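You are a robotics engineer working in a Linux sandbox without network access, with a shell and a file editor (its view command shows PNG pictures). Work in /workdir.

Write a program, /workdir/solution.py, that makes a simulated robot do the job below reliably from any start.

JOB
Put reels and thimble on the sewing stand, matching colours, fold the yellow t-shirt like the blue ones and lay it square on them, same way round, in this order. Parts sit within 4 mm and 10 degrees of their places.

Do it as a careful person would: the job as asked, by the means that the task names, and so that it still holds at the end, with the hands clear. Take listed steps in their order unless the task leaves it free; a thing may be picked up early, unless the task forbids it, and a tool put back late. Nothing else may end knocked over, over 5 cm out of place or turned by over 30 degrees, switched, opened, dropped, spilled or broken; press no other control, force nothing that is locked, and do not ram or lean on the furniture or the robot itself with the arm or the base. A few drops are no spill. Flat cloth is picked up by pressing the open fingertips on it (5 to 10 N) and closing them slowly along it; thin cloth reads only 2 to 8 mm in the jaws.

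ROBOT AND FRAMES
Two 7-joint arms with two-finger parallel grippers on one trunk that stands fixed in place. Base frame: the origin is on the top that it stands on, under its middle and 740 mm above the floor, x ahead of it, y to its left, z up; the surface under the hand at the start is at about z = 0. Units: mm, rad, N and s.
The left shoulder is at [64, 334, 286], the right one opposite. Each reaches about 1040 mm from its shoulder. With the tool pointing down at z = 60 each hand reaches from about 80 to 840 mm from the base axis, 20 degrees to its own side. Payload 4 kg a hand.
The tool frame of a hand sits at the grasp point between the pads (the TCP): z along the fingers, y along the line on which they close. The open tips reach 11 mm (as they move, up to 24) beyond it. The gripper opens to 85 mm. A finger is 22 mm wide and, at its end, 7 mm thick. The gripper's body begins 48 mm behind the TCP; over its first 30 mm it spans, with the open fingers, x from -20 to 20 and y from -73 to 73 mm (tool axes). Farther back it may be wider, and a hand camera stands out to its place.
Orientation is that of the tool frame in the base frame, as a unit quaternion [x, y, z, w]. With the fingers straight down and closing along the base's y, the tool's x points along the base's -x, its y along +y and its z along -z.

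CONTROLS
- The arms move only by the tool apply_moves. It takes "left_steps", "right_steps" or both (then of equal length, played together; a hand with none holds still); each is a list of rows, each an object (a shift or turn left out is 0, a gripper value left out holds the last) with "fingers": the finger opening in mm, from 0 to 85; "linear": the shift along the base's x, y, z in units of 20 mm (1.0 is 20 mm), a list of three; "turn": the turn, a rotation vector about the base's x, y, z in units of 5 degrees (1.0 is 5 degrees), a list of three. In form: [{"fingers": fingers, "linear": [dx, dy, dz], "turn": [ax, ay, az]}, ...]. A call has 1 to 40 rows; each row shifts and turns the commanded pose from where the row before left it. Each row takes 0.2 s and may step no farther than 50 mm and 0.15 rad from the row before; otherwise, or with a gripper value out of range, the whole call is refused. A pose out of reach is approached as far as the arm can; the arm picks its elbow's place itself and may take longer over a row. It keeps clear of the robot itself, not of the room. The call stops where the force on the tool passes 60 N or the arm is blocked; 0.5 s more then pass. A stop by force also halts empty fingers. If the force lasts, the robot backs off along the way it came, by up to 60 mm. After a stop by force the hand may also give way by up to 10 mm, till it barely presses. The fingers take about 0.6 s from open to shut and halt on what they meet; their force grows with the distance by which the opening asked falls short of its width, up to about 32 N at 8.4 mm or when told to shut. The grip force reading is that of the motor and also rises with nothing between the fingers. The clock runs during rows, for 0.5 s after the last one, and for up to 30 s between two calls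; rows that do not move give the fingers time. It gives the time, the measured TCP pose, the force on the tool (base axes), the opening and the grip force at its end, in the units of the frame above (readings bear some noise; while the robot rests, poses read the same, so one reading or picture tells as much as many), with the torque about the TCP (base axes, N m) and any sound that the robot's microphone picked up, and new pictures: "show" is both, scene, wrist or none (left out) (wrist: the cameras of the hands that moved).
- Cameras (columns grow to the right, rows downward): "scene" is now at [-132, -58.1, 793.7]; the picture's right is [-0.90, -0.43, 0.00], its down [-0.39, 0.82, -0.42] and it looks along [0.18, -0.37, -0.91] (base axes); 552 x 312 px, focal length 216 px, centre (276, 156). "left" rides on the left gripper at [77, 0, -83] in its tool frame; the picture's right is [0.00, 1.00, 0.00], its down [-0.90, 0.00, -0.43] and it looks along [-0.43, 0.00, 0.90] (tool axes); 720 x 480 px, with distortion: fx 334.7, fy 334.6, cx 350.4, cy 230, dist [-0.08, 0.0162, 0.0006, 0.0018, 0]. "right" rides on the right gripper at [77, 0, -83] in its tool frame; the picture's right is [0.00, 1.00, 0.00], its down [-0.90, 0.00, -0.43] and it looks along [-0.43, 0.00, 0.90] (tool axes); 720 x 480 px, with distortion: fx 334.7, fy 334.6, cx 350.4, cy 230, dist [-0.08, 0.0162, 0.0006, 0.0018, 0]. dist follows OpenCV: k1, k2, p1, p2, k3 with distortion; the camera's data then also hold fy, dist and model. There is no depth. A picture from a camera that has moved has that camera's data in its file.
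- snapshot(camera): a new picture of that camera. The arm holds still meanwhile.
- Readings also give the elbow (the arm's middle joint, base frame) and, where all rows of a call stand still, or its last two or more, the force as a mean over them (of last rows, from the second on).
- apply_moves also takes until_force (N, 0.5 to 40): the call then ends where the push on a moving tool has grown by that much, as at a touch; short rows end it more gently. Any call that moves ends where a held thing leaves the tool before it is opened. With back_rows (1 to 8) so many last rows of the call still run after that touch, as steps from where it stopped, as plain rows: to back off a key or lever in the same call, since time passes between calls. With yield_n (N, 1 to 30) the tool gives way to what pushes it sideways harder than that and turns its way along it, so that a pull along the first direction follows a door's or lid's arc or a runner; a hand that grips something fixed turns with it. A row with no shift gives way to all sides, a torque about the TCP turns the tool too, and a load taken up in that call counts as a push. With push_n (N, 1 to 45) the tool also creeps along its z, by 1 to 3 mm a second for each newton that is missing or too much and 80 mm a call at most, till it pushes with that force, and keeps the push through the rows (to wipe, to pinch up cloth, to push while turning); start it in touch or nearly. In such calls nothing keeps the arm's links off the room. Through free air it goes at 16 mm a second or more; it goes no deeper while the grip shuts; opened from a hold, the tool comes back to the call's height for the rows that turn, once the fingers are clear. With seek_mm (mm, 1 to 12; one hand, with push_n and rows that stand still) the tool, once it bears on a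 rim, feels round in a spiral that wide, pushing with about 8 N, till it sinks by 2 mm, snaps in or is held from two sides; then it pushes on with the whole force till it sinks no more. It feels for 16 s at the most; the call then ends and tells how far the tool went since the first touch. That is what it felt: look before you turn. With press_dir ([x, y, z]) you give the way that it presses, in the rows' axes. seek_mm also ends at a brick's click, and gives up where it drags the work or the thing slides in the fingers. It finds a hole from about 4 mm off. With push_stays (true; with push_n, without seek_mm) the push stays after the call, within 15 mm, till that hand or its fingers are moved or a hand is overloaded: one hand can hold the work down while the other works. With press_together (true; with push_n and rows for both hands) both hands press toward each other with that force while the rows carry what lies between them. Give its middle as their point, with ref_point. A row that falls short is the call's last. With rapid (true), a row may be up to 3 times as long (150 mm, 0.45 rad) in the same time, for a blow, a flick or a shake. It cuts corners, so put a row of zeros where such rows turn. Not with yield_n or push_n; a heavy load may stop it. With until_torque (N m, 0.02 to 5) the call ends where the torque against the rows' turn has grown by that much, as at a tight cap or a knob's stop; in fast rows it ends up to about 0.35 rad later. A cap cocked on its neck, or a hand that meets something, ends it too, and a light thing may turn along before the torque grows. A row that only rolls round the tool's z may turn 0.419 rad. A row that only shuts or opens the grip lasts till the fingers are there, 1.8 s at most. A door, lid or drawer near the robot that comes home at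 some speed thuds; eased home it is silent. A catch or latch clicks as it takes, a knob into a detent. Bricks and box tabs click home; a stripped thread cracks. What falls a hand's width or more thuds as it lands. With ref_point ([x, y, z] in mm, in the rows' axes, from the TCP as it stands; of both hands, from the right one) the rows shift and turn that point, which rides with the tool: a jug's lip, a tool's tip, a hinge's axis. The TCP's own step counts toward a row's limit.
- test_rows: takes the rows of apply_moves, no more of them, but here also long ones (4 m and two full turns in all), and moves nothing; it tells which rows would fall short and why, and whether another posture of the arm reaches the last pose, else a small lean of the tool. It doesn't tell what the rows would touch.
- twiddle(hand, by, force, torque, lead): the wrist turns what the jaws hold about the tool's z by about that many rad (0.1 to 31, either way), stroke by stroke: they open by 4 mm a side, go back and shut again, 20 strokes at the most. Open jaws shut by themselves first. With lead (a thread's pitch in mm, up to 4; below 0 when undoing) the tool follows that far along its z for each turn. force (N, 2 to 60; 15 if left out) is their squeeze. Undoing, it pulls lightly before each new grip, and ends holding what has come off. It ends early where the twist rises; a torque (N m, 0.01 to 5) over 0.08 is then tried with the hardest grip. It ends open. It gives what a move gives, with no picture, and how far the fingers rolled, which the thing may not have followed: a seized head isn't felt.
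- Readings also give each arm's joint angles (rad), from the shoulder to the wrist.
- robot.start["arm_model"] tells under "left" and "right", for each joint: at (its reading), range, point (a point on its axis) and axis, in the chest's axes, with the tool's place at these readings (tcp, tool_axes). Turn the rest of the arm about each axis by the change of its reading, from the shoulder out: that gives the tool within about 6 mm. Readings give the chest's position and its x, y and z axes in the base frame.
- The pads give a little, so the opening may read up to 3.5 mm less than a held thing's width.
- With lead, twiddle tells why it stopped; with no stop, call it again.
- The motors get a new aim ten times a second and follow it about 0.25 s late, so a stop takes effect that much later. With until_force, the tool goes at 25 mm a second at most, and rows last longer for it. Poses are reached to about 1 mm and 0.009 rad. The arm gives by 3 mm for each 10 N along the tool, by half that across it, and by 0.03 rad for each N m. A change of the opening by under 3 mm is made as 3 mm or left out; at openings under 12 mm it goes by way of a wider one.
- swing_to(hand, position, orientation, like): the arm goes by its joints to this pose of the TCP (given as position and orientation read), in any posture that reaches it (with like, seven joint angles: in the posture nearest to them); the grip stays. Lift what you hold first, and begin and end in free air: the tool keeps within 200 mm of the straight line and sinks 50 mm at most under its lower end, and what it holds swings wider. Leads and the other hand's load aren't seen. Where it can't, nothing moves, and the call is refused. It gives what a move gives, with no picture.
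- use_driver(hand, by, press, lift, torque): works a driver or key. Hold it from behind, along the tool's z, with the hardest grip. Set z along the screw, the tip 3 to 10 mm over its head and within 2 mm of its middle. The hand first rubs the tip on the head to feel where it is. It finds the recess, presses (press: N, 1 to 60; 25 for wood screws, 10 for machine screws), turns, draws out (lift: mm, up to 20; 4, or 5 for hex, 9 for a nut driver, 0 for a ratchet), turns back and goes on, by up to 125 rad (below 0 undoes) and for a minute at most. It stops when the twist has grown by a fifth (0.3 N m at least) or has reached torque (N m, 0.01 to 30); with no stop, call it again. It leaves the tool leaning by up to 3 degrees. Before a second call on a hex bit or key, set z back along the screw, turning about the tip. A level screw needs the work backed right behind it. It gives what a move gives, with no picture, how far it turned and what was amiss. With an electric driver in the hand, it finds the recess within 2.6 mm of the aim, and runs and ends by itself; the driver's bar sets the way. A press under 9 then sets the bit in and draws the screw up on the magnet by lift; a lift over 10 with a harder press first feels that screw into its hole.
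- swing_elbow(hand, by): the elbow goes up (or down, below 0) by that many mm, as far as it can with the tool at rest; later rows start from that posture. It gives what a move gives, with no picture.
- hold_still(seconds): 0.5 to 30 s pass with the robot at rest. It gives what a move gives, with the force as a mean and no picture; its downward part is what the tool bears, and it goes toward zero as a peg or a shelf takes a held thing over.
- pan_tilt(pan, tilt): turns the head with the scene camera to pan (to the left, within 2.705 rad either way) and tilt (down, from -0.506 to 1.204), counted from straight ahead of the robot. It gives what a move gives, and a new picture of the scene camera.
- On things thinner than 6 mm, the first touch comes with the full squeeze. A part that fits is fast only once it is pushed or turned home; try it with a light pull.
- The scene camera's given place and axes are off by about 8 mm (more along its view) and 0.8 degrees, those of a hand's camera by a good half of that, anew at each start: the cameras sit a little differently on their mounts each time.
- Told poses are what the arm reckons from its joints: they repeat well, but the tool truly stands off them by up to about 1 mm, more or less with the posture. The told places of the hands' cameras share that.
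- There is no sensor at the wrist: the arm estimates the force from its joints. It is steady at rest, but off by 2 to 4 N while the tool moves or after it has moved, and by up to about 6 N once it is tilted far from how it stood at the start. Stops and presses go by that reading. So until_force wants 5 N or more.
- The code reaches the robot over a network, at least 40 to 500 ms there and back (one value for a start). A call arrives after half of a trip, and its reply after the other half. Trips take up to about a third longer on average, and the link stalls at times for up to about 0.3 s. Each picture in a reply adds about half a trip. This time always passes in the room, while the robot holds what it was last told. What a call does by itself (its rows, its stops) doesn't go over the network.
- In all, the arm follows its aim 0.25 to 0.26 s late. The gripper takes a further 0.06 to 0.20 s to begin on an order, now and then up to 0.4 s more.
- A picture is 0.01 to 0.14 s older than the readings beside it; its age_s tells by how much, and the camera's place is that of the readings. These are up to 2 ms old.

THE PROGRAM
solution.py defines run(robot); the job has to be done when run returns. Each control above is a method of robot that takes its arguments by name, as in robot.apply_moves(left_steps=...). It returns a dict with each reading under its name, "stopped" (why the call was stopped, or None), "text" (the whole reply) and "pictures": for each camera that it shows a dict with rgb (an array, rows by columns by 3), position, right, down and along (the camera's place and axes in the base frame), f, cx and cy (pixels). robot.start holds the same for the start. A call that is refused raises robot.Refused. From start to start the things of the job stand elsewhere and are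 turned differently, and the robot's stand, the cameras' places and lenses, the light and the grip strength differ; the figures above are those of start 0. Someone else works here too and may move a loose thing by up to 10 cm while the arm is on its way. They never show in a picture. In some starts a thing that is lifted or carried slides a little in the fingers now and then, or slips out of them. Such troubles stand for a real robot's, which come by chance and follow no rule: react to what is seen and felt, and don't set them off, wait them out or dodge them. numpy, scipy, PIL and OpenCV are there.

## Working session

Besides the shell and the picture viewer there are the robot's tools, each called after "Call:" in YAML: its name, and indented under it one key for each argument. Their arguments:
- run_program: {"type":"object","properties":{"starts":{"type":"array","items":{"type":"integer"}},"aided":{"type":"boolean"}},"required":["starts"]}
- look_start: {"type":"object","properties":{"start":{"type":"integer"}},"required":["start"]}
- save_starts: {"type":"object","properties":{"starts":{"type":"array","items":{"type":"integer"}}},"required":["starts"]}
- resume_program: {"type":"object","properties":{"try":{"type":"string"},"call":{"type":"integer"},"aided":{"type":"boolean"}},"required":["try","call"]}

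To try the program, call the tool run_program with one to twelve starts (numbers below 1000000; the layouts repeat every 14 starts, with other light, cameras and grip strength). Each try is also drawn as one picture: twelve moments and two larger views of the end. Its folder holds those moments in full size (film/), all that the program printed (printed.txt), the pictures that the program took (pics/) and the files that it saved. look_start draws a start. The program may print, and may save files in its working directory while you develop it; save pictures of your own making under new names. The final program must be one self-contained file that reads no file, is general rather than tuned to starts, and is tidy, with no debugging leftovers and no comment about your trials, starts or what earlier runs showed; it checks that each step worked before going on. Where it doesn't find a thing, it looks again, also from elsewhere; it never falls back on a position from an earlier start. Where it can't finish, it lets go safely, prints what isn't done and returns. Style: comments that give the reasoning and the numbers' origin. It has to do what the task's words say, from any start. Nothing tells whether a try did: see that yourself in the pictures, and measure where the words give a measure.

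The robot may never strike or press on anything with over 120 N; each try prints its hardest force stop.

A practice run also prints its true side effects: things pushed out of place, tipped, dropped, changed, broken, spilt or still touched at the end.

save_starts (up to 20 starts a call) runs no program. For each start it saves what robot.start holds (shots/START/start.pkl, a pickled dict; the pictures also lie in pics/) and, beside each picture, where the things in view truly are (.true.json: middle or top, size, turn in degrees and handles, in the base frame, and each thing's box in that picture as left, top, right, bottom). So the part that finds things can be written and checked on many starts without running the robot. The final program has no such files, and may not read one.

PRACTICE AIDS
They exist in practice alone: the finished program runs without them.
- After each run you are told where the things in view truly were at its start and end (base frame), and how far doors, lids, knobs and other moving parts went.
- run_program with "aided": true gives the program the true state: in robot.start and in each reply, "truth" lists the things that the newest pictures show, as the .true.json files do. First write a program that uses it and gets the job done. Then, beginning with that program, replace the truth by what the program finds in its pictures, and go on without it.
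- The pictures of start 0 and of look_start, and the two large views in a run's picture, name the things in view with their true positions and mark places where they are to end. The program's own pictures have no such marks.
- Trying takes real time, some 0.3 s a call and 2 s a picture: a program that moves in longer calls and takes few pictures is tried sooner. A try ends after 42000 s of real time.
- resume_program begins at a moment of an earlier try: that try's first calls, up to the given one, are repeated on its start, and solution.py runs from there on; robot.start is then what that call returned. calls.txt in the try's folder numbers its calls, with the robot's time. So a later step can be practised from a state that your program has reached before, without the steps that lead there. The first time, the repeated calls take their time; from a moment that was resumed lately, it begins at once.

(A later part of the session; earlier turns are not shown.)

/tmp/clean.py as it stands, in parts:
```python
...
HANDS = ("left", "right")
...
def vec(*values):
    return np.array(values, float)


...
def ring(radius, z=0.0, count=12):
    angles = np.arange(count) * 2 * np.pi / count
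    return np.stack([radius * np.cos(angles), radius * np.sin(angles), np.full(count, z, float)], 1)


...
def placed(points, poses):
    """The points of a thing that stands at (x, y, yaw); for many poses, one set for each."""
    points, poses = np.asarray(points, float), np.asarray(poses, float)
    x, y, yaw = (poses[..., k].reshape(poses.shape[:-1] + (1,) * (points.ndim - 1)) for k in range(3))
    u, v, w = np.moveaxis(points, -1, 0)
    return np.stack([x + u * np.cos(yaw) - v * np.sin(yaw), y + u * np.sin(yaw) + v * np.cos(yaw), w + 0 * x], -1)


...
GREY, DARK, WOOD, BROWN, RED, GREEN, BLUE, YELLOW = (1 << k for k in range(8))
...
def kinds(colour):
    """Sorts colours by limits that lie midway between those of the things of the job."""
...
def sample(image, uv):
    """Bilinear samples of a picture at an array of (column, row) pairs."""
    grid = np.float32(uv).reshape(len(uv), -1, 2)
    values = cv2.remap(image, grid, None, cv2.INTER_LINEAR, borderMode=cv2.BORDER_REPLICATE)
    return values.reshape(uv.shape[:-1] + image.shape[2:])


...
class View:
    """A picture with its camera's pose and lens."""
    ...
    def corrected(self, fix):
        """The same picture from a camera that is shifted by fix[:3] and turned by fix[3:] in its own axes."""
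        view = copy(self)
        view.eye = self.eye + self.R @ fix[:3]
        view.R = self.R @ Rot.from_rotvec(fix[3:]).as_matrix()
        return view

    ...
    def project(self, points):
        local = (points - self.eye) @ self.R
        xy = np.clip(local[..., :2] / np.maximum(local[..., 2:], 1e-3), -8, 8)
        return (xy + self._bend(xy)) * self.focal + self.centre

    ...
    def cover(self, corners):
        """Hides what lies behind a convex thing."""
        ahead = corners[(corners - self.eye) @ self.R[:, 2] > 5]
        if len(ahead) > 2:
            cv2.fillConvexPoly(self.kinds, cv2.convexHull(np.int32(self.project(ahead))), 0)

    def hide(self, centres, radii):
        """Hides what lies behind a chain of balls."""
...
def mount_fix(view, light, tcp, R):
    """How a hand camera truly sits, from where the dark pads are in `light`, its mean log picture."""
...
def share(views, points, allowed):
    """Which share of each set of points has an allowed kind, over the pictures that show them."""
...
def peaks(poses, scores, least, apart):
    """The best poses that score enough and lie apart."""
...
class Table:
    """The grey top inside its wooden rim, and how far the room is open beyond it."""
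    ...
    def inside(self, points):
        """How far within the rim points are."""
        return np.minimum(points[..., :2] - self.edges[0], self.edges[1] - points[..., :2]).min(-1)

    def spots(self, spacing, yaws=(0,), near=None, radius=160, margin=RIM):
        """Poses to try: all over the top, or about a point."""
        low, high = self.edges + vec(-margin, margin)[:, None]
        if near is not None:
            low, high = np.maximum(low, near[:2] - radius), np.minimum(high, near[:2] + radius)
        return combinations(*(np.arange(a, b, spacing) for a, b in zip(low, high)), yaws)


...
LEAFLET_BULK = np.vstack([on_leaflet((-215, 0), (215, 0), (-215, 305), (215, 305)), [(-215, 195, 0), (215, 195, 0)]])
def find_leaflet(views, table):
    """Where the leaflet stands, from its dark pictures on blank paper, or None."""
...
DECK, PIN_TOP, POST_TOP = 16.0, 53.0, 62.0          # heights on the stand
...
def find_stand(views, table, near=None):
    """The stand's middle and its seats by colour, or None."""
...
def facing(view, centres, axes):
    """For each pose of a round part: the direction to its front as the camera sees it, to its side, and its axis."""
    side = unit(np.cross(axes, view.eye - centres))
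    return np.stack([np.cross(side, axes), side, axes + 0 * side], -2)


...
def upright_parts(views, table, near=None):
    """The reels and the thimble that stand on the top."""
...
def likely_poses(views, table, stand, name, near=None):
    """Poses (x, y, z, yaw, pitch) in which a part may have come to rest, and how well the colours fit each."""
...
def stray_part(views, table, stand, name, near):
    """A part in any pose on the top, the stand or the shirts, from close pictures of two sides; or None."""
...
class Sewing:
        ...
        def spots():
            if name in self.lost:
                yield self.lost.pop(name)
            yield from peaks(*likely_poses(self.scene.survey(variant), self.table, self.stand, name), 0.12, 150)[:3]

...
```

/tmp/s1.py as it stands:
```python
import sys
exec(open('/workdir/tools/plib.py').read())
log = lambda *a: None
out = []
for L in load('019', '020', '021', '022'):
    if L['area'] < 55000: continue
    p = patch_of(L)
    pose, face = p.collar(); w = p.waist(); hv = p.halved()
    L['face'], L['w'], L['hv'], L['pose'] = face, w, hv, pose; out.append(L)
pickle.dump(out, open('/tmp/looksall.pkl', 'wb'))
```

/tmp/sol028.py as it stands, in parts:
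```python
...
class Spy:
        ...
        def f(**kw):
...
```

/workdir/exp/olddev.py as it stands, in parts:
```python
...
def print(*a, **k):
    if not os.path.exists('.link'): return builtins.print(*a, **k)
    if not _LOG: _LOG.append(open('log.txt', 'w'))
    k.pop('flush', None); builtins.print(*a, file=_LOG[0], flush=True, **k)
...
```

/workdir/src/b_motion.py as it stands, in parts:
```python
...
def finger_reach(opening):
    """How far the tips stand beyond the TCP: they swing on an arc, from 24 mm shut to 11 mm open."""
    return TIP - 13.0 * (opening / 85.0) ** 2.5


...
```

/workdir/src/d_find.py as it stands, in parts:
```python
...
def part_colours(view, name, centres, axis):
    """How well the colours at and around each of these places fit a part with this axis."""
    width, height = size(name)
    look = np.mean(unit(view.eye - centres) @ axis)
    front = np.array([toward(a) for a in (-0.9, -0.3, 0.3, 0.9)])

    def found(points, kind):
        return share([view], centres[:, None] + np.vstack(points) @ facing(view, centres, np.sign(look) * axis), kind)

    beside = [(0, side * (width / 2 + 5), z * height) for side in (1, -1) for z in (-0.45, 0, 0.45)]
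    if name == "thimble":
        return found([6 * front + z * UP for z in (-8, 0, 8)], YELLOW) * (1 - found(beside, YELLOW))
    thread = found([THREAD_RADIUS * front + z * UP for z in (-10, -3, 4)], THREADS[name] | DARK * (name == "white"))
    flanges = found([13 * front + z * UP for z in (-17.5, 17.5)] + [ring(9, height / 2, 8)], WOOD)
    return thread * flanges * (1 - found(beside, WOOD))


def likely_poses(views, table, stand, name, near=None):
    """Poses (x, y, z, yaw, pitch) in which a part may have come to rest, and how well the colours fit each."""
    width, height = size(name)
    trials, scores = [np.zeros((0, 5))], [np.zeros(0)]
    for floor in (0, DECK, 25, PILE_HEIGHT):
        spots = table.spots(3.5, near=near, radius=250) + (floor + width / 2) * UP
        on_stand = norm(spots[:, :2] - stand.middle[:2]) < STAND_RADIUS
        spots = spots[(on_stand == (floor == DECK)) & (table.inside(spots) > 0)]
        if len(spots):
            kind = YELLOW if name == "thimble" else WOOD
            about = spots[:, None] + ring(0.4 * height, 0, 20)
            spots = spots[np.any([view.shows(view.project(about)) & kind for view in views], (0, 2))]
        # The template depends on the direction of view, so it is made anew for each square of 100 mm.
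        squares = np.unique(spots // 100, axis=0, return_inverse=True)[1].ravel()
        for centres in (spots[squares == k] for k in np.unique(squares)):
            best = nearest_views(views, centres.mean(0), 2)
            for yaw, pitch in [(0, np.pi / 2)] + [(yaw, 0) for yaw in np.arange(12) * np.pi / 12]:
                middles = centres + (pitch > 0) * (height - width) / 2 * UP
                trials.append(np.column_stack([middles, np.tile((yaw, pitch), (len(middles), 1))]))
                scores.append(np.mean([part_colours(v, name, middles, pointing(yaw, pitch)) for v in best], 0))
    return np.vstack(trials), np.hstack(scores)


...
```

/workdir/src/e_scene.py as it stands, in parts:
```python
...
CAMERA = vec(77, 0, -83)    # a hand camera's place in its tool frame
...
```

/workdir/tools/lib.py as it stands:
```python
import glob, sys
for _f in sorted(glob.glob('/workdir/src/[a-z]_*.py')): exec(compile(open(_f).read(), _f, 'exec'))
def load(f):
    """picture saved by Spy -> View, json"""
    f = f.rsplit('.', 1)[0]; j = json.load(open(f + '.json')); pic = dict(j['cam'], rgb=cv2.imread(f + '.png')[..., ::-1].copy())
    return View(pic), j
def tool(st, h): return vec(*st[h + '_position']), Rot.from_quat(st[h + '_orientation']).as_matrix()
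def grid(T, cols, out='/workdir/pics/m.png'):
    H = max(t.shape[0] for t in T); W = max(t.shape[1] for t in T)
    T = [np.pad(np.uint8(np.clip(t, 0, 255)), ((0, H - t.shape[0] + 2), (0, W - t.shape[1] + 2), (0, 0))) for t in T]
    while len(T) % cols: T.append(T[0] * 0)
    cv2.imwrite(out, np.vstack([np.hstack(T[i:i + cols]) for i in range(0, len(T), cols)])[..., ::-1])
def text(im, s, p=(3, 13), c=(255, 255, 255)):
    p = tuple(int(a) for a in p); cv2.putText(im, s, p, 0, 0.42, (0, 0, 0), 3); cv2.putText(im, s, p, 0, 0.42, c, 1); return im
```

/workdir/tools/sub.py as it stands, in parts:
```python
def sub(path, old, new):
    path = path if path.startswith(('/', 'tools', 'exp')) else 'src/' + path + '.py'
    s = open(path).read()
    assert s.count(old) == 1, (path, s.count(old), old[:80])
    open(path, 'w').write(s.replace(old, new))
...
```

View /workdir/pics/m.png

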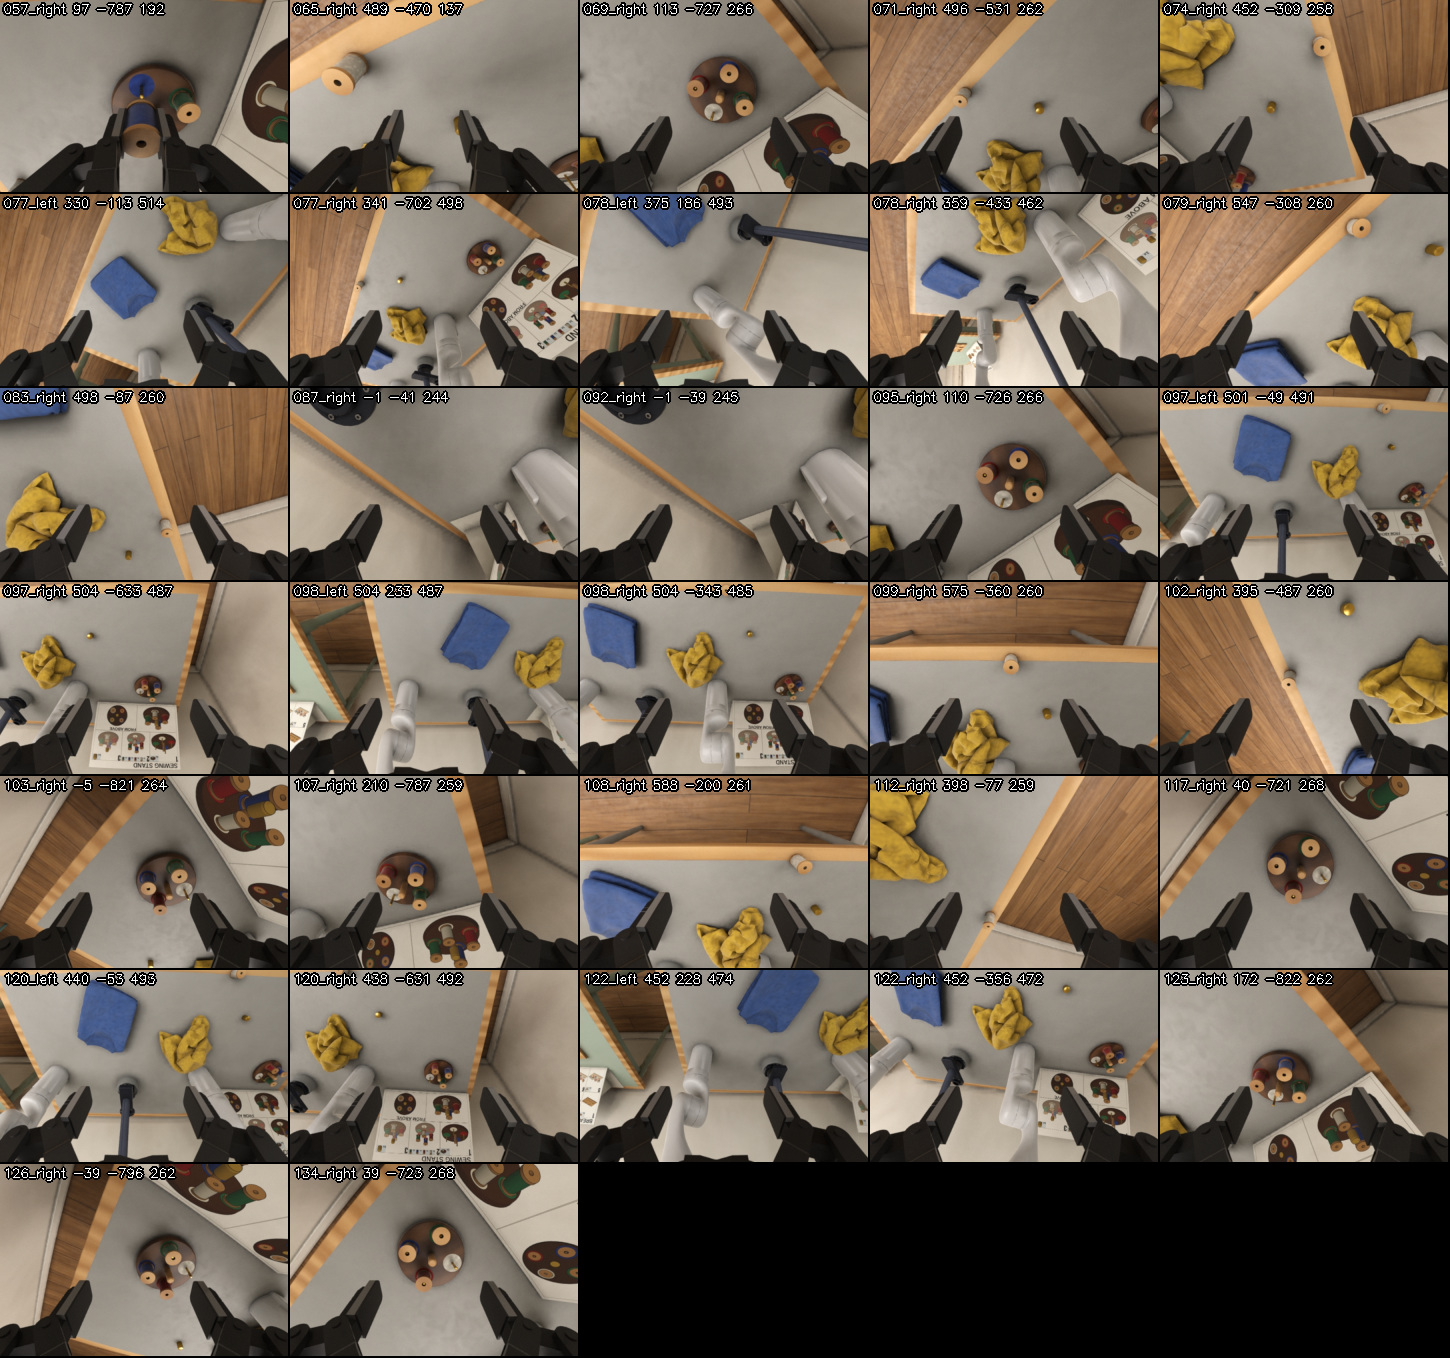

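```bash
cd /workdir && cat > tools/cleanlib.py <<'E'
"""views of a clean try, with the mount correction that the program makes"""
exec(open('/workdir/tools/lib.py').read())
log = lambda *a: None
CAMR = np.array([[0, 1, 0], [-0.9033, 0, -0.429], [-0.429, 0, 0.9033]]).T
def rawview(f): return View(dict(json.load(open(f[:-4] + '.json')), rgb=cv2.imread(f)[..., ::-1].copy()))
def toolof(v):
    R = Rot.from_matrix(v.R @ CAMR.T).as_matrix(); return v.eye - R @ CAMERA, R
class Try:
    def __init__(s, name):
        global CAMR
        s.d = glob.glob(f'/workdir/runs/{name}')[0] + '/pics/'; s.fix = {}; s.leaflet = np.zeros((0, 3))
        c = s.d + '../fix.pkl'
        if os.path.exists(c): s.fix = pickle.load(open(c, 'rb')); return
        for h in HANDS:
            vs = [rawview(f) for f in sorted(glob.glob(s.d + f'*_{h}.png'))[:4]]
            s.fix[h] = mount_fix(vs[-1], np.mean([v.colour[..., 2] for v in vs], 0), *toolof(vs[-1]))
        pickle.dump(s.fix, open(c, 'wb'))
    def names(s): return sorted(f.split('/')[-1][:-4] for f in glob.glob(s.d + '*.png'))
    def view(s, n, half=42.6):
        v = rawview(s.d + n + '.png'); h = n.split('_')[1]
        if h in HANDS:
            tcp, R = toolof(v); v = v.corrected(s.fix[h])
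            for side in (1, -1):
                finger = np.array([(0, half + 4, finger_reach(2 * half) - 6), (0, half + 7, -22), (0, half + 10, -40), (0, 50, -70), (0, 0, -75)])
                v.hide(tcp + (finger * (1, side, 1)) @ R.T, (13, 15, 20, 30, 36))
            v.kinds[430:] = 0
        v.hide(np.array([(25, 0, 40), (10, 0, 110), *map(on_mast, (200, 450, 650))]), (62, 62, 28, 28, 28))
        v.cover(s.leaflet); return v
    def explore(s):
        N = [n for n in s.names() if n[:3] != '000']; V = [s.view(n) for n in N[:9]]
        s.table = Table(V); l = find_leaflet(V[:7], s.table)
        if l is not None: s.leaflet = placed(LEAFLET_BULK, l)
        s.stand = find_stand([s.view(n) for n in N[3:7]], s.table)
E
python3 - <<'E'
import json, pickle, numpy as np
from scipy.spatial.transform import Rotation as Rot
st=pickle.load(open('/workdir/shots/0/start.pkl','rb'))
for h in ('left','right'):
    p=st['pictures'][h]; R=Rot.from_quat(st[h+'_orientation']).as_matrix()
    print((R.T@np.array([p[k] for k in ('right','down','along')]).T).T.round(4).tolist(), R.T@(np.array(p['position'])-st[h+'_position']))
E
cat > /tmp/w.py <<'E'
exec(open('/workdir/tools/cleanlib.py').read())
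t = Try('035_start1078'); t.explore(); print(t.table.edges, t.stand.middle, t.fix)
for a, b in (('071_right','074_right'),('079_right','083_right'),('099_right','102_right'),('108_right','112_right')):
    V=[t.view(a),t.view(b)]; near=vec(430,-380,0)
    print(a, 'upright', [[(p.name, p.centre.round()) for p in upright_parts([v], t.table, near)] for v in V])
    P,S = likely_poses(V, t.table, t.stand, 'white', near); k=np.argsort(-S)[:3]; print(P[k].round(1).tolist(), S[k].round(2))
    print('   stray', stray_part(V, t.table, t.stand, 'white', near))
E
python3 /tmp/w.py
```

```text
[[-0.0004, 1.0, -0.0003], [-0.9026, -0.0005, -0.4304], [-0.4304, 0.0002, 0.9026]] [ 77.5  -0.4 -83.1]
[[0.0001, 1.0, 0.0007], [-0.9027, 0.0004, -0.4303], [-0.4303, -0.0007, 0.9027]] [ 7.69655279e+01 -8.11877564e-02 -8.24467157e+01]
[[-244.5 -822.5]
 [ 462.5  423.5]] [  76.  -671.9   16. ] {'left': array([ 2.4,  0.2, -2.4, -0. ,  0. ,  0. ]), 'right': array([-0.5,  1.3,  6.6,  0. , -0. , -0. ])}
071_right upright [[('white', array([ 467., -360.,   19.])), ('thimble', array([ 327., -450.,   12.]))], [('thimble', array([ 328., -450.,   12.]))]]
[[456.5, -500.5, 39.1, 0.3, 0.0], [456.5, -497.0, 39.1, 0.3, 0.0], [453.0, -528.5, 14.1, 0.3, 0.0]] [0.6 0.6 0.6]
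   stray None
079_right upright [[('white', array([ 467., -359.,   19.])), ('thimble', array([ 327., -450.,   12.]))], [('white', array([ 467., -360.,   19.])), ('thimble', array([ 328., -449.,   12.]))]]
[[449.5, -364.0, 39.1, 0.3, 0.0], [449.5, -360.5, 39.1, 0.3, 0.0], [449.5, -367.5, 39.1, 0.5, 0.0]] [0.7 0.7 0.7]
   stray None
099_right upright [[('white', array([ 468., -360.,   19.])), ('thimble', array([ 327., -450.,   12.]))], [('thimble', array([ 328., -450.,   12.]))]]
[[449.5, -343.0, 39.1, 2.4, 0.0], [449.5, -346.5, 39.1, 2.6, 0.0], [453.0, -336.0, 14.1, 2.6, 0.0]] [0.5 0.5 0.5]
   stray None
108_right upright [[('white', array([ 467., -359.,   19.])), ('thimble', array([ 329., -449.,   12.])), ('thimble', array([ 326., -451.,   12.]))], [('white', array([ 468., -360.,   19.]))]]
[[449.5, -360.5, 39.1, 0.3, 0.0], [446.0, -360.5, 39.1, 0.3, 0.0], [446.0, -364.0, 39.1, 0.3, 0.0]] [0.6 0.6 0.6]
   stray None
```

```bash
cd /workdir && sed -n 1,27p src/c_camera.py; for f in ptest pcache plib; do echo "--- $f"; cat tools/$f.py | cut -c1-220; done; ls exp; cat src/z_dev.py; ls /tmp/*.pkl; ls runs | cut -d_ -f1 | uniq -c | tr '\n' ' '
```

```text
# ---------------------------------------------------------------- cameras

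# What a pixel shows, as bits so that a test can allow several; 0 is a hidden pixel.
GREY, DARK, WOOD, BROWN, RED, GREEN, BLUE, YELLOW = (1 << k for k in range(8))
ANY = 255


def kinds(colour):
    """Sorts colours by limits that lie midway between those of the things of the job."""
    red, green, light = np.moveaxis(colour, -1, 0)
    woody = (red > 0.09) & (red + green > 0.24)
    yellow = (green - 1.5 * red > 0.24) & (red > -0.05) & (green > 0.3)  # cloth and brass: less red than wood
    return np.uint8(np.select(
        [green < -0.22, red - green > 0.3, yellow, (red < -0.12) & (green > 0.02),
         woody & (light > -0.25), woody, light < -0.6],
        [BLUE, RED, YELLOW, GREEN, WOOD, BROWN, DARK], GREY))


def sample(image, uv):
    """Bilinear samples of a picture at an array of (column, row) pairs."""
    grid = np.float32(uv).reshape(len(uv), -1, 2)
    values = cv2.remap(image, grid, None, cv2.INTER_LINEAR, borderMode=cv2.BORDER_REPLICATE)
    return values.reshape(uv.shape[:-1] + image.shape[2:])


--- ptest
"""ptest.py run tags starts... : what the Patch methods make of saved looks"""
import sys; A = sys.argv[1:]
exec(open('/workdir/tools/ortho.py').read().split("if __name__")[0]); T = []
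_l = []; log = lambda *a: _l.append(' '.join(map(str, a)).strip())
cell = float(os.environ.get('CELL', 2.1)); half = vec(*eval(os.environ.get('HALF', '250,290')))
for s in A[2:]:
    for g in groups(f'/workdir/runs/{A[0]}_start{s}', A[1].split(',')):
        if os.environ.get("CALLS") and str(g[0][3]['call']) not in os.environ['CALLS'].split(','): continue
        V = [getview(r) for r in g]; _l.clear(); t0 = time.time()
        try: p = Patch(V, np.mean([v.ground(vec(350, 200)) for v in V[:2]], 0), YELLOW, brink=g[0][3].get('brink', np.inf))
        except Trouble as e: print(s, e); continue
        pose, face = p.collar(); hv = p.halved(pose) if face > 0 else None; w = p.waist(); free = lambda P: P[:, 0] < g[0][3].get("brink", 1e9) - 28; cf = [c for c in (p.cuff(pose, sd, free) for sd in (-1, 1)) if c is no
        pl, im = picture(V, p.middle, half, cell); im = im[::-1].copy()
        px = lambda P: np.int32(pl.cells(np.asarray(P)) * (1, -1) + (0, len(im) - 1))
        if face: 
            cv2.polylines(im, [px(placed(COLLAR, pose))], False, (255, 0, 0) if face > 0 else (0, 0, 255))
            if not w and not hv:
                for c in cf: cv2.circle(im, tuple(px(c)), 3, (255, 0, 255), -1)
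        if not face and not w: cv2.circle(im, tuple(px(p.sleeve(free))), 4, (0, 0, 255), -1)
        if w:
            cv2.polylines(im, [px(placed(SKIRT, w[0]))], False, (0, 255, 0))
            for c in placed(w[1], w[0]): cv2.circle(im, tuple(px(c)), 3, (0, 128, 0), -1)
        if hv: cv2.polylines(im, [px(placed([(-89, 0, 0), (-89, -hv[1], 0), (89, -hv[1], 0), (89, 0, 0)], hv[0]))], False, (0, 255, 255))
        t = g[-1][3]['truth'].get('yellow t-shirt')
        if t:
            for k, c in zip('0123N', t['own_corners'] + [t['neck']]): text(im, k, px(vec(*c)) + (-4, 4), (255, 120, 255))
        print(s, g[0][3]['call'], face, *_l, round(time.time() - t0, 1)); T.append(text(im, f"{s} {g[0][2]} #{g[0][3]['call']} f{face} {p.area/1000:.0f}"))
grid(T, int(os.environ.get('COLS', 6)))
--- pcache
"""pcache.py runs... : cache the looks"""
import sys; A = sys.argv[1:]
exec(open('/workdir/tools/ortho.py').read().split("if __name__")[0])
for run in A:
    out = []
    for d in sorted(glob.glob(f'/workdir/runs/{run}_start*'), key=lambda d: int(d.split('start')[1])):
        for g in groups(d, ['spread', 'flatten', 'halve', 'after', 'drape']):
            V = [getview(r) for r in g[:2]]
            try: p = Patch(V, np.mean([v.ground(vec(350, 200)) for v in V], 0), YELLOW)
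            except Trouble: continue
            t = g[-1][3]['truth'].get('yellow t-shirt')
            out.append(dict(name=f"{run[1:]}/{d.split('start')[1]} {g[0][2][:2]} #{g[0][3]['call']}", recs=[r[:4] for r in g[:2]], rim=p.rim, depths=p.depths, corner=p.plan.corner, area=p.area, truth=np.array(t['own_corn
    pickle.dump(out, open(f'/tmp/looks{run}.pkl', 'wb')); print(run, len(out))
--- plib
exec(open('/workdir/tools/ortho.py').read().split("if __name__")[0])
_eyes = []
def load(*runs): return sum((pickle.load(open(f'/tmp/looks{r}.pkl', 'rb')) for r in runs), [])
def patch_of(L, views=True):
    p = Patch.__new__(Patch); p.rim, p.depths, p.area = L['rim'], L['depths'], L['area']; p.middle = (p.rim.min(0) + p.rim.max(0)) / 2
    p.plan = Plan.__new__(Plan); p.plan.cell, p.plan.z, p.plan.corner = 2.0, 4.0, L['corner']; p.plan.points = p.plan.world(np.mgrid[:400, :400].T)
    if views:
        if not _eyes: _eyes.append(replay(os.path.dirname(L['recs'][0][0]))[0][4])
        p.views = [getview((*r, _eyes[0])) for r in L['recs']]
    return p
c1.py
c2.py
c3.py
c4.py
c5.py
c6.py
c7.py
c8.py
common.py
e1.py
e2.py
e3.py
e4.py
e5.py
e6.py
e7.py
e8.py
g1.py
olddev.py
r1.py
r2.py
s1.py


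# ================= development only
import os, time, json, builtins, pickle, traceback
np.set_printoptions(precision=1, suppress=True, linewidth=160)
_LOG = []
def log(*a):
    if not os.path.exists('.link'): return builtins.print(*a)
    if not _LOG: _LOG.append(open('log.txt', 'w'))
    builtins.print(*a, file=_LOG[0], flush=True)
T0 = time.time(); LIMIT = [1e9]
class TimeUp(BaseException): pass
class Spy:
    def __init__(s, robot):
        s._r = robot; s.start = robot.start; s.Refused = robot.Refused; s.n = 0; s.k = 0; s.truth = {}; s.t = robot.start.get('time_s', 0); s.tag = ''; s.st = {}; s.extra = {}
        if 'left_position' not in s.start: s.start = dict(s.start, **{k: v for k, v in robot.hold_still(seconds=0.5).items() if k != 'pictures'})
        if 'arm_model' not in s.start: s.start = dict(s.start, arm_model=ARM_MODEL)
        s.note(s.start); globals()['SPY'] = s
    def note(s, r):
        s.st.update({k: v for k, v in r.items() if k.startswith(('left_', 'right_', 'head'))})
        for t in r.get('truth', []):
            if t['name'] == 'folded blue t-shirt' and t['centre'][2] < 20: continue
            s.truth[t['name']] = t
    def shirt(s):
        t = s.truth.get('yellow t-shirt')
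        if t: log('   SHIRT', np.int_(t['own_corners']).tolist(), np.int_(t['neck']).tolist(), t['lies_open'], t['top_z'])
        return t
    def __getattr__(s, name):
        def f(**kw):
            t = time.time(); s.n += 1
            if t - T0 > LIMIT[0]: raise TimeUp()
            try: r = getattr(s._r, name)(**kw)
            except s.Refused as e:
                log(f'#{s.n} {name} REFUSED', e); raise
            s.note(r); who = [f.name for f in traceback.extract_stack()[:-1] if f.name not in ('call', 'play', 'move', 'shift', 'grip', 'snap', 'travel', 'look', '<listcomp>', '<dictcomp>', '<lambda>')][-1]
            hs = [h for h in HANDS if h + '_steps' in kw or kw.get('hand') == h]
            extra = [l[:170] for l in r['text'].split('\n') if not l.startswith(('time_s', 'left_', 'right_', 'chest', 'head', 'taken', 'stopped')) and 'joints allow' not in l]
            if 'time_s' in r:
                n = len(kw.get(hs[0] + '_steps', [])) if hs else ''
                log(f"#{s.n} {who}{'' if name == 'apply_moves' else ':' + name} {n} t{r['time_s']:.0f} +{r['time_s'] - s.t:.1f} r{time.time() - t:.0f}",
                    *[f"{h[0]}:{np.round(r[h + '_position']).astype(int).tolist()} w{r[h + '_grip_width']} F{r[h + '_ft_force']} q{np.round(r[h + '_joint angles'], 1).tolist()}".replace(', ', ',') for h in hs],
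                    (r['stopped'] or '').replace('the force on the tool changed by as much as was asked', 'TOUCH').split('; the commanded')[0][:150], extra or '')
                s.t = r['time_s']
            for cam, pic in r['pictures'].items():
                s.k += 1; nm = f'v{s.k:03d}_{cam}_{s.tag or who}'
                cv2.imwrite(nm + '.png', pic['rgb'][..., ::-1]); log(f'#{s.n} pic', nm)
                json.dump(dict(cam={k: (v.tolist() if hasattr(v, 'tolist') else v) for k, v in pic.items() if k != 'rgb'}, truth=s.truth, call=s.n, st=s.st, **s.extra, **({'fix': {h: EYES.fix[h].tolist() for h in HANDS}} if 'EYES' in globals() else {})), open(nm + '.json', 'w'))
            return r
        return f
ARM_MODEL = {'left': {'at': [0.83671, 0.64839, 0.11659, 0.72867, -0.07138, 1.76732, 2.38377], 'range': [[-3.05433, 3.05433], [-2.19911, 2.19911], [-3.05433, 3.05433], [0.03491, 2.53073], [-3.05433, 3.05433], [-2.04204, 2.04204], [-3.05433, 3.05433]], 'point': [[60.0, 330.0, -128.3], [64.0, 333.6, 0.0], [153.8, 243.5, 167.7], [234.6, 144.5, 335.0], [378.8, -0.6, 375.2], [454.2, -72.2, 395.9], [454.1, -72.3, 228.4]], 'axis': [[0.0, 0.0, -1.0], [0.7425, 0.6699, 0.0], [0.4045, -0.4484, 0.7971], [0.6754, 0.7341, 0.0702], [0.7124, -0.6741, 0.1952], [0.6872, 0.7264, 0.0002], [0.0001, 0.0002, -1.0]], 'slides': [False, False, False, False, False, False, False], 'tcp': [454.1, -72.2, 86.4], 'tool_axes': [[-1.0, -0.0001, -0.0001], [-0.0001, 1.0, 0.0002], [0.0001, 0.0002, -1.0]]}, 'right': {'at': [-1.35577, 0.4105, 0.31556, 1.40848, -0.12531, 1.34355, -1.46398], 'range': [[-3.05433, 3.05433], [-2.19911, 2.19911], [-3.05433, 3.05433], [0.03491, 2.53073], [-3.05433, 3.05433], [-2.04204, 2.04204], [-3.05433, 3.05433]], 'point': [[60.0, -330.0, -128.3], [54.7, -331.1, 0.0], [66.4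, -414.5, 192.9], [90.6, -497.0, 385.1], [75.7, -699.4, 337.1], [65.1, -802.1, 313.2], [64.9, -801.9, 145.7]], 'axis': [[0.0, 0.0, 1.0], [0.977, 0.2133, 0.0], [-0.0851, 0.3899, -0.9169], [0.9895, -0.0752, -0.1238], [0.1019, 0.9688, 0.2261], [0.9946, -0.1041, -0.0022], [0.0021, -0.001, 1.0]], 'slides': [False, False, False, False, False, False, False], 'tcp': [64.6, -801.8, 3.7], 'tool_axes': [[-1.0, -0.0025, 0.0021], [-0.0025, 1.0, 0.001], [-0.0021, 0.001, -1.0]]}}
def PEEK(tag):
    if os.path.exists('.link'):
        old, SPY.tag = SPY.tag, tag; SPY.snapshot(camera='scene'); SPY.tag = old; SPY.shirt()
/tmp/S.pkl
/tmp/ends.pkl
/tmp/looks019.pkl
/tmp/looks020.pkl
/tmp/looks021.pkl
/tmp/looks022.pkl
/tmp/looksall.pkl
/tmp/necks.pkl
/tmp/nk.pkl
/tmp/res019.pkl
/tmp/res020.pkl
/tmp/sg.pkl
/tmp/sg2.pkl
      1 003       1 004       4 005       8 006       4 007       6 008      12 009      12 010      12 011       8 012      12 013       8 014      12 015       1 016       1 017      12 018      12 019      12 020      12 021      12 022       6 023      12 024      12 025      12 026      12 027      12 028       8 029      12 030      12 031       1 032       1 033       1 034      12 035 
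```

```bash
cd /workdir && cat exp/c8.py; echo ------; cat exp/s1.py | cut -c1-240; cat tools/mk.sh tools/sub.py; grep -l "search" runs/0[0-3]*/log.txt 2>/dev/null | wc -l; ls runs/030_start1043 | head -30 | tr '\n' ' '; head -60 runs/030_start1043/log.txt | grep -o " r[0-9]* " | tr -d '\n'; sed -n 1,30p tools/ortho.py | cut -c1-220
```

```text
_run = run
def PEEK(tag): pass
def run(robot):
    LIMIT[0] = SECONDS; last = ['heap']; out = []
    def wrap_(cls, name):
        def deco(g): f = getattr(cls, name); setattr(cls, name, lambda *a, **kw: g(f, *a, **kw))
        return deco
    @wrap_(Eyes, '__init__')
    def _(f, s, *a): globals()['EYES'] = s; f(s, *a)
    @wrap_(Sewing, 'run')
    def _(f, s, **kw): r = f(s, **kw); out.append(r); return r
    for name in ('grab', 'spread', 'flatten', 'halve', 'finish', 'push', 'pat'):
        @wrap_(Folding, name)
        def _(f, *a, name=name, **kw):
            log('   STAGE', name, round(time.time() - T0)); last[0] = name; out.append(name[:2] + str(round((time.time() - T0) / 60)))
            try: return f(*a, **kw)
            except Trouble as e: last[0] = 'after'; out.append('!' + str(e)[:40]); raise
    @wrap_(Folding, 'look')
    def _(f, s):
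        SPY.tag = last[0]; SPY.extra['brink'] = s.brink
        try: return f(s)
        finally: SPY.tag = ''
    @wrap_(Folding, 'neat')
    def _(f, s, bare, leeway):
        SPY.tag = 'end'; SPY.extra['pile'] = s.pile.tolist(); r = f(s, bare, leeway); out.append('NEAT' if r else 'untidy'); SPY.tag = ''; return r
    try: _run(Spy(robot))
    except TimeUp: out.append('TimeUp')
    except Exception: out.append(traceback.format_exc()[-500:])
    finally: print(round(SPY.t), round(time.time() - T0), *out)
SECONDS = 15000
------

def run(robot):
    b = Body(Spy(robot))
    if 'Fake' in str(type(robot)): robot.room = b.room
    SPY.tag = 'start'
    for h in HANDS: b.call('snapshot', camera=h)
    SPY.tag = 'sweep'
    for pan in (-2.2, -1.1, 0, 1.1, 2.2): b.call('pan_tilt', pan=pan, tilt=1.15)
    T = SPY.truth
    shifted = T['yellow t-shirt']['centre'][1] > 0
    y0 = 210 if shifted else -240
    SPY.tag = 'survey'
    for yl, yr in ((450, -150), (150, -450)):
        b.move({'left': Key(vec(350, y0 + yl, 420), tool_axes(-UP, X), 85), 'right': Key(vec(350, y0 + yr, 420), tool_axes(-UP, X), 85)}, show='wrist')
#!/bin/bash
# mk.sh exp files... : development build
cd /workdir; cat src/[a-y]_*.py src/z_dev.py "$@" > solution.py; python3 -m py_compile solution.py && echo built
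def sub(path, old, new):
    path = path if path.startswith(('/', 'tools', 'exp')) else 'src/' + path + '.py'
    s = open(path).read()
    assert s.count(old) == 1, (path, s.count(old), old[:80])
    open(path, 'w').write(s.replace(old, new))
def between(path, first, last, new):
    """replace from `first` up to (not including) `last`; last=None: to the end"""
    path = path if path.startswith(('/', 'tools', 'exp')) else 'src/' + path + '.py'
    s = open(path).read()
    assert s.count(first) == 1, (path, s.count(first), first)
    a = s.index(first); b = len(s) if last is None else s.index(last, a + 1)
    open(path, 'w').write(s[:a] + new + s[b:])
0
calls.txt film film.png log.txt pics printed.txt solution.py v001_scene_explore.json v001_scene_explore.png v002_scene_explore.json v002_scene_explore.png v003_scene_explore.json v003_scene_explore.png v004_right_survey.json v004_right_survey.png v005_left_survey.json v005_left_survey.png v006_right_survey.json v006_right_survey.png v007_left_survey.json v007_left_survey.png v008_right_overlook.json v008_right_overlook.png v009_left_overlook.json v009_left_overlook.png v010_left_look_from.json v010_left_look_from.png v011_left_look_from.json v011_left_look_from.png v012_left_look_from.json  r3  r2  r2  r2  r2  r3  r3  r1  r3  r2  r5  r3  r2  r3  r2  r1  r2  r1  r2  r2  r1  r1  r3  r1  r1  r4  r1  r1  r1  r1  r3  r2  r1  r3  r1  r1  r4  r1  r2  r1  r1 """ortho.py run tags [starts] : rows = tries, columns = stages, top-down views"""
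exec(open('/workdir/tools/lib.py').read())
class Rb:
    def __init__(s, st): s.start = dict(st, arm_model=ARM_MODEL); s.start['chest position'] = [0, 0, 285.7]
def replay(d):
    """all pictures of a try as corrected views"""
    out = []; eyes = None
    for f in sorted(glob.glob(d + '/v*.png')):
        j = json.load(open(f[:-4] + '.json')); _, cam, tag = os.path.basename(f)[:-4].split('_', 2)
        if eyes is None:
            eyes = Eyes.__new__(Eyes); eyes.body = Body(Rb(j['st'])); eyes.lights = {h: [] for h in HANDS}; eyes.leaflet = np.zeros((0, 3)); eyes.fix = {h: np.zeros(6) for h in HANDS}
        out.append((f, cam, tag, j, eyes))
    return out
def getview(rec):
    f, cam, tag, j, eyes = rec; eyes.body.state.update(j['st'])
    if 'fix' in j and cam in HANDS and not os.environ.get('REFIX'): eyes.fix[cam] = vec(*j['fix'][cam]); eyes.lights[cam] = [0] * 9
    return eyes.view(cam, dict(j['cam'], rgb=cv2.imread(f)[..., ::-1].copy()))
def groups(d, tags=None):
    G = []
    for r in replay(d):
        if r[1] == 'scene' or (tags and r[2] not in tags): continue
        if G and G[-1][-1][2] == r[2] and r[3]['call'] - G[-1][-1][3]['call'] <= 3: G[-1].append(r)
        else: G.append([r])
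    return G
def picture(views, mid, half, cell, z=4):
    W = []
    for v in views:
        w = copy(v); w.colour = v.rgb * (130 / np.median(v.rgb[np.abs(v.colour).max(2) < .1], 0)).astype(np.float32); W.append(w)
    p = Plan(W, mid, half, cell, z); return p, np.uint8(np.clip(p.colour, 0, 255)).copy()
def zoom(v, c, parts=(), half=60, k=2, label=''):
```

```bash
cd /workdir && python3 - <<'E'
exec(open('tools/sub.py').read())
sub('d_find', '''    def found(points, kind):
        return share([view], centres[:, None] + np.vstack(points) @ facing(view, centres, np.sign(look) * axis), kind)
''', '''    def on_part(points):
        return centres[:, None] + np.vstack(points) @ facing(view, centres, np.sign(look) * axis)

    def found(points, kind):
        return share([view], on_part(points), kind)
''')
sub('d_find', '''    return thread * flanges * (1 - found(beside, WOOD))
''', '''    # Against the wood of rim and floor, only the dark hole in its end sets a reel off.
    hole, flange = (sample(view.colour, view.project(on_part(ring(r, height / 2, 8))))[..., 2].min(1) for r in (1.5, 8))
    return thread * flanges * (1 - found(beside, WOOD) + np.clip(2 * (flange - hole), 0, 1))
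''')
sub('d_find', '''        spots = spots[(on_stand == (floor == DECK)) & (table.inside(spots) > 0)]
''', '''        spots = spots[(on_stand == (floor == DECK)) & ((floor == 0) | (table.inside(spots) > 0))]
''')
E
cat > /tmp/w.py <<'E'
exec(open('/workdir/tools/cleanlib.py').read())
t = Try('035_start1078'); t.explore(); print(t.table.edges, t.stand.middle)
for a, b in (('071_right','074_right'),('079_right','083_right'),('099_right','102_right'),('108_right','112_right'),('518_right','520_right')):
    V=[t.view(a),t.view(b)]; near=vec(430,-380,0); t0=time.time()
    P,S = likely_poses(V, t.table, t.stand, 'white', near); print(a, [(p.round(1).tolist(), S[(P==p).all(1)][0].round(2)) for p in peaks(P,S,.15,20)[:3]])
    print('   stray', stray_part(V, t.table, t.stand, 'white', near), round(time.time()-t0,1))
for a,b in (('077','078'),('097','098'),('120','122'),('138','139'),('154','155'),('168','169'),('511','512'),('516','517')):
    V=[t.view(f'{n}_{h}') for n in (a,b) for h in HANDS]
    for name in ('white','thimble'):
        t0=time.time(); P,S = likely_poses(V, t.table, t.stand, name); print(a, name, [(np.int_(p[:3]).tolist(), float(S[(P==p).all(1)][0].round(2))) for p in peaks(P,S,.12,150)[:4]], round(time.time()-t0,1))
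E
python3 /tmp/w.py
```

```text
[[-244.5 -822.5]
 [ 462.5  423.5]] [  76.  -671.9   16. ]
071_right [([463.5, -360.5, 19.0, 0.0, 1.6], np.float64(0.79)), ([446.0, -339.5, 14.1, 2.9, 0.0], np.float64(0.78)), ([456.5, -322.0, 14.1, 2.1, 0.0], np.float64(0.6))]
   stray Part(name='white', centre=array([ 467. , -359.7,   19. ]), axis=array([0., 0., 1.])) 3.6
079_right [([449.5, -367.5, 39.1, 0.5, 0.0], np.float64(1.36)), ([467.0, -357.0, 19.0, 0.0, 1.6], np.float64(1.33)), ([449.5, -399.0, 14.1, 0.8, 0.0], np.float64(0.76))]
   stray Part(name='white', centre=array([ 467.4, -359.2,   19. ]), axis=array([0., 0., 1.])) 4.0
099_right [([467.0, -360.5, 19.0, 0.0, 1.6], np.float64(1.38)), ([449.5, -343.0, 14.1, 2.1, 0.0], np.float64(0.81)), ([439.0, -367.5, 14.1, 0.3, 0.0], np.float64(0.74))]
   stray Part(name='white', centre=array([ 467.5, -359.7,   19. ]), axis=array([0., 0., 1.])) 3.8
108_right [([467.0, -360.5, 19.0, 0.0, 1.6], np.float64(1.41)), ([449.5, -371.0, 39.1, 0.5, 0.0], np.float64(0.83)), ([449.5, -350.0, 39.1, 2.9, 0.0], np.float64(0.78))]
   stray Part(name='white', centre=array([ 467.5, -359.4,   19. ]), axis=array([0., 0., 1.])) 3.5
518_right [([376.0, -402.5, 14.1, 2.9, 0.0], np.float64(0.72)), ([449.5, -462.0, 39.1, 0.3, 0.0], np.float64(0.54)), ([449.5, -423.5, 39.1, 0.3, 0.0], np.float64(0.53))]
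   stray Part(name='white', centre=array([ 374.8, -406.3,   14.1]), axis=array([ 1. , -0.1,  0. ])) 3.7
077 white [([14, -704, 39], 0.75), ([455, -389, 61], 0.65), ([-203, -126, 19], 0.56), ([-203, 363, 39], 0.55)] 9.0
077 thimble [([255, -140, 9], 0.66), ([199, -340, 9], 0.63), ([329, -445, 11], 0.62), ([112, -217, 53], 0.52)] 1.9
097 white [([451, -347, 39], 1.25), ([56, -721, 30], 0.67), ([455, -515, 56], 0.62), ([451, -679, 14], 0.62)] 11.9
097 thimble [([325, -448, 11], 0.99), ([259, -137, 9], 0.72), ([199, -347, 9], 0.69), ([122, -200, 34], 0.58)] 2.3
120 white [([84, -739, 39], 0.82), ([465, -357, 19], 0.73), ([-140, -39, 61], 0.58), ([-164, -228, 44], 0.56)] 9.7
120 thimble [([325, -448, 11], 0.95), ([259, -137, 9], 0.69), ([199, -343, 9], 0.66), ([122, -200, 34], 0.58)] 2.3
138 white [([465, -361, 19], 0.69), ([73, -732, 30], 0.68), ([-154, 244, 61], 0.62), ([-199, -224, 56], 0.55)] 8.6
138 thimble [([255, -140, 9], 0.74), ([199, -343, 9], 0.66), ([325, -455, 53], 0.65), ([115, -217, 53], 0.55)] 1.9
154 white [([14, -704, 39], 0.75), ([469, -357, 19], 0.65), ([-147, 255, 61], 0.56), ([-248, -109, 14], 0.55)] 9.0
154 thimble [([255, -144, 9], 0.66), ([199, -343, 11], 0.66), ([329, -459, 36], 0.62), ([112, -221, 53], 0.55)] 2.1
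168 white [([448, -357, 39], 1.24), ([73, -739, 39], 0.67), ([455, 62, 39], 0.62), ([455, 318, 14], 0.62)] 12.1
168 thimble [([325, -448, 11], 0.95), ([259, -140, 9], 0.71), ([199, -347, 9], 0.69), ([122, -203, 34], 0.58)] 2.5
511 white [([63, -735, 14], 0.71), ([-203, 55, 56], 0.49), ([374, -406, 14], 0.47), ([-182, -116, 44], 0.47)] 8.7
511 thimble [([255, 174, 53], 0.74), ([175, 31, 53], 0.72), ([360, -53, 53], 0.66), ([56, -679, 25], 0.62)] 2.5
516 white [([14, -704, 39], 0.83), ([374, -406, 14], 0.65), ([-178, -161, 44], 0.53), ([164, -798, 56], 0.46)] 8.9
516 thimble [([52, -679, 25], 0.74), ([262, 174, 53], 0.66), ([178, 31, 53], 0.61), ([406, 108, 51], 0.55)] 2.5
```

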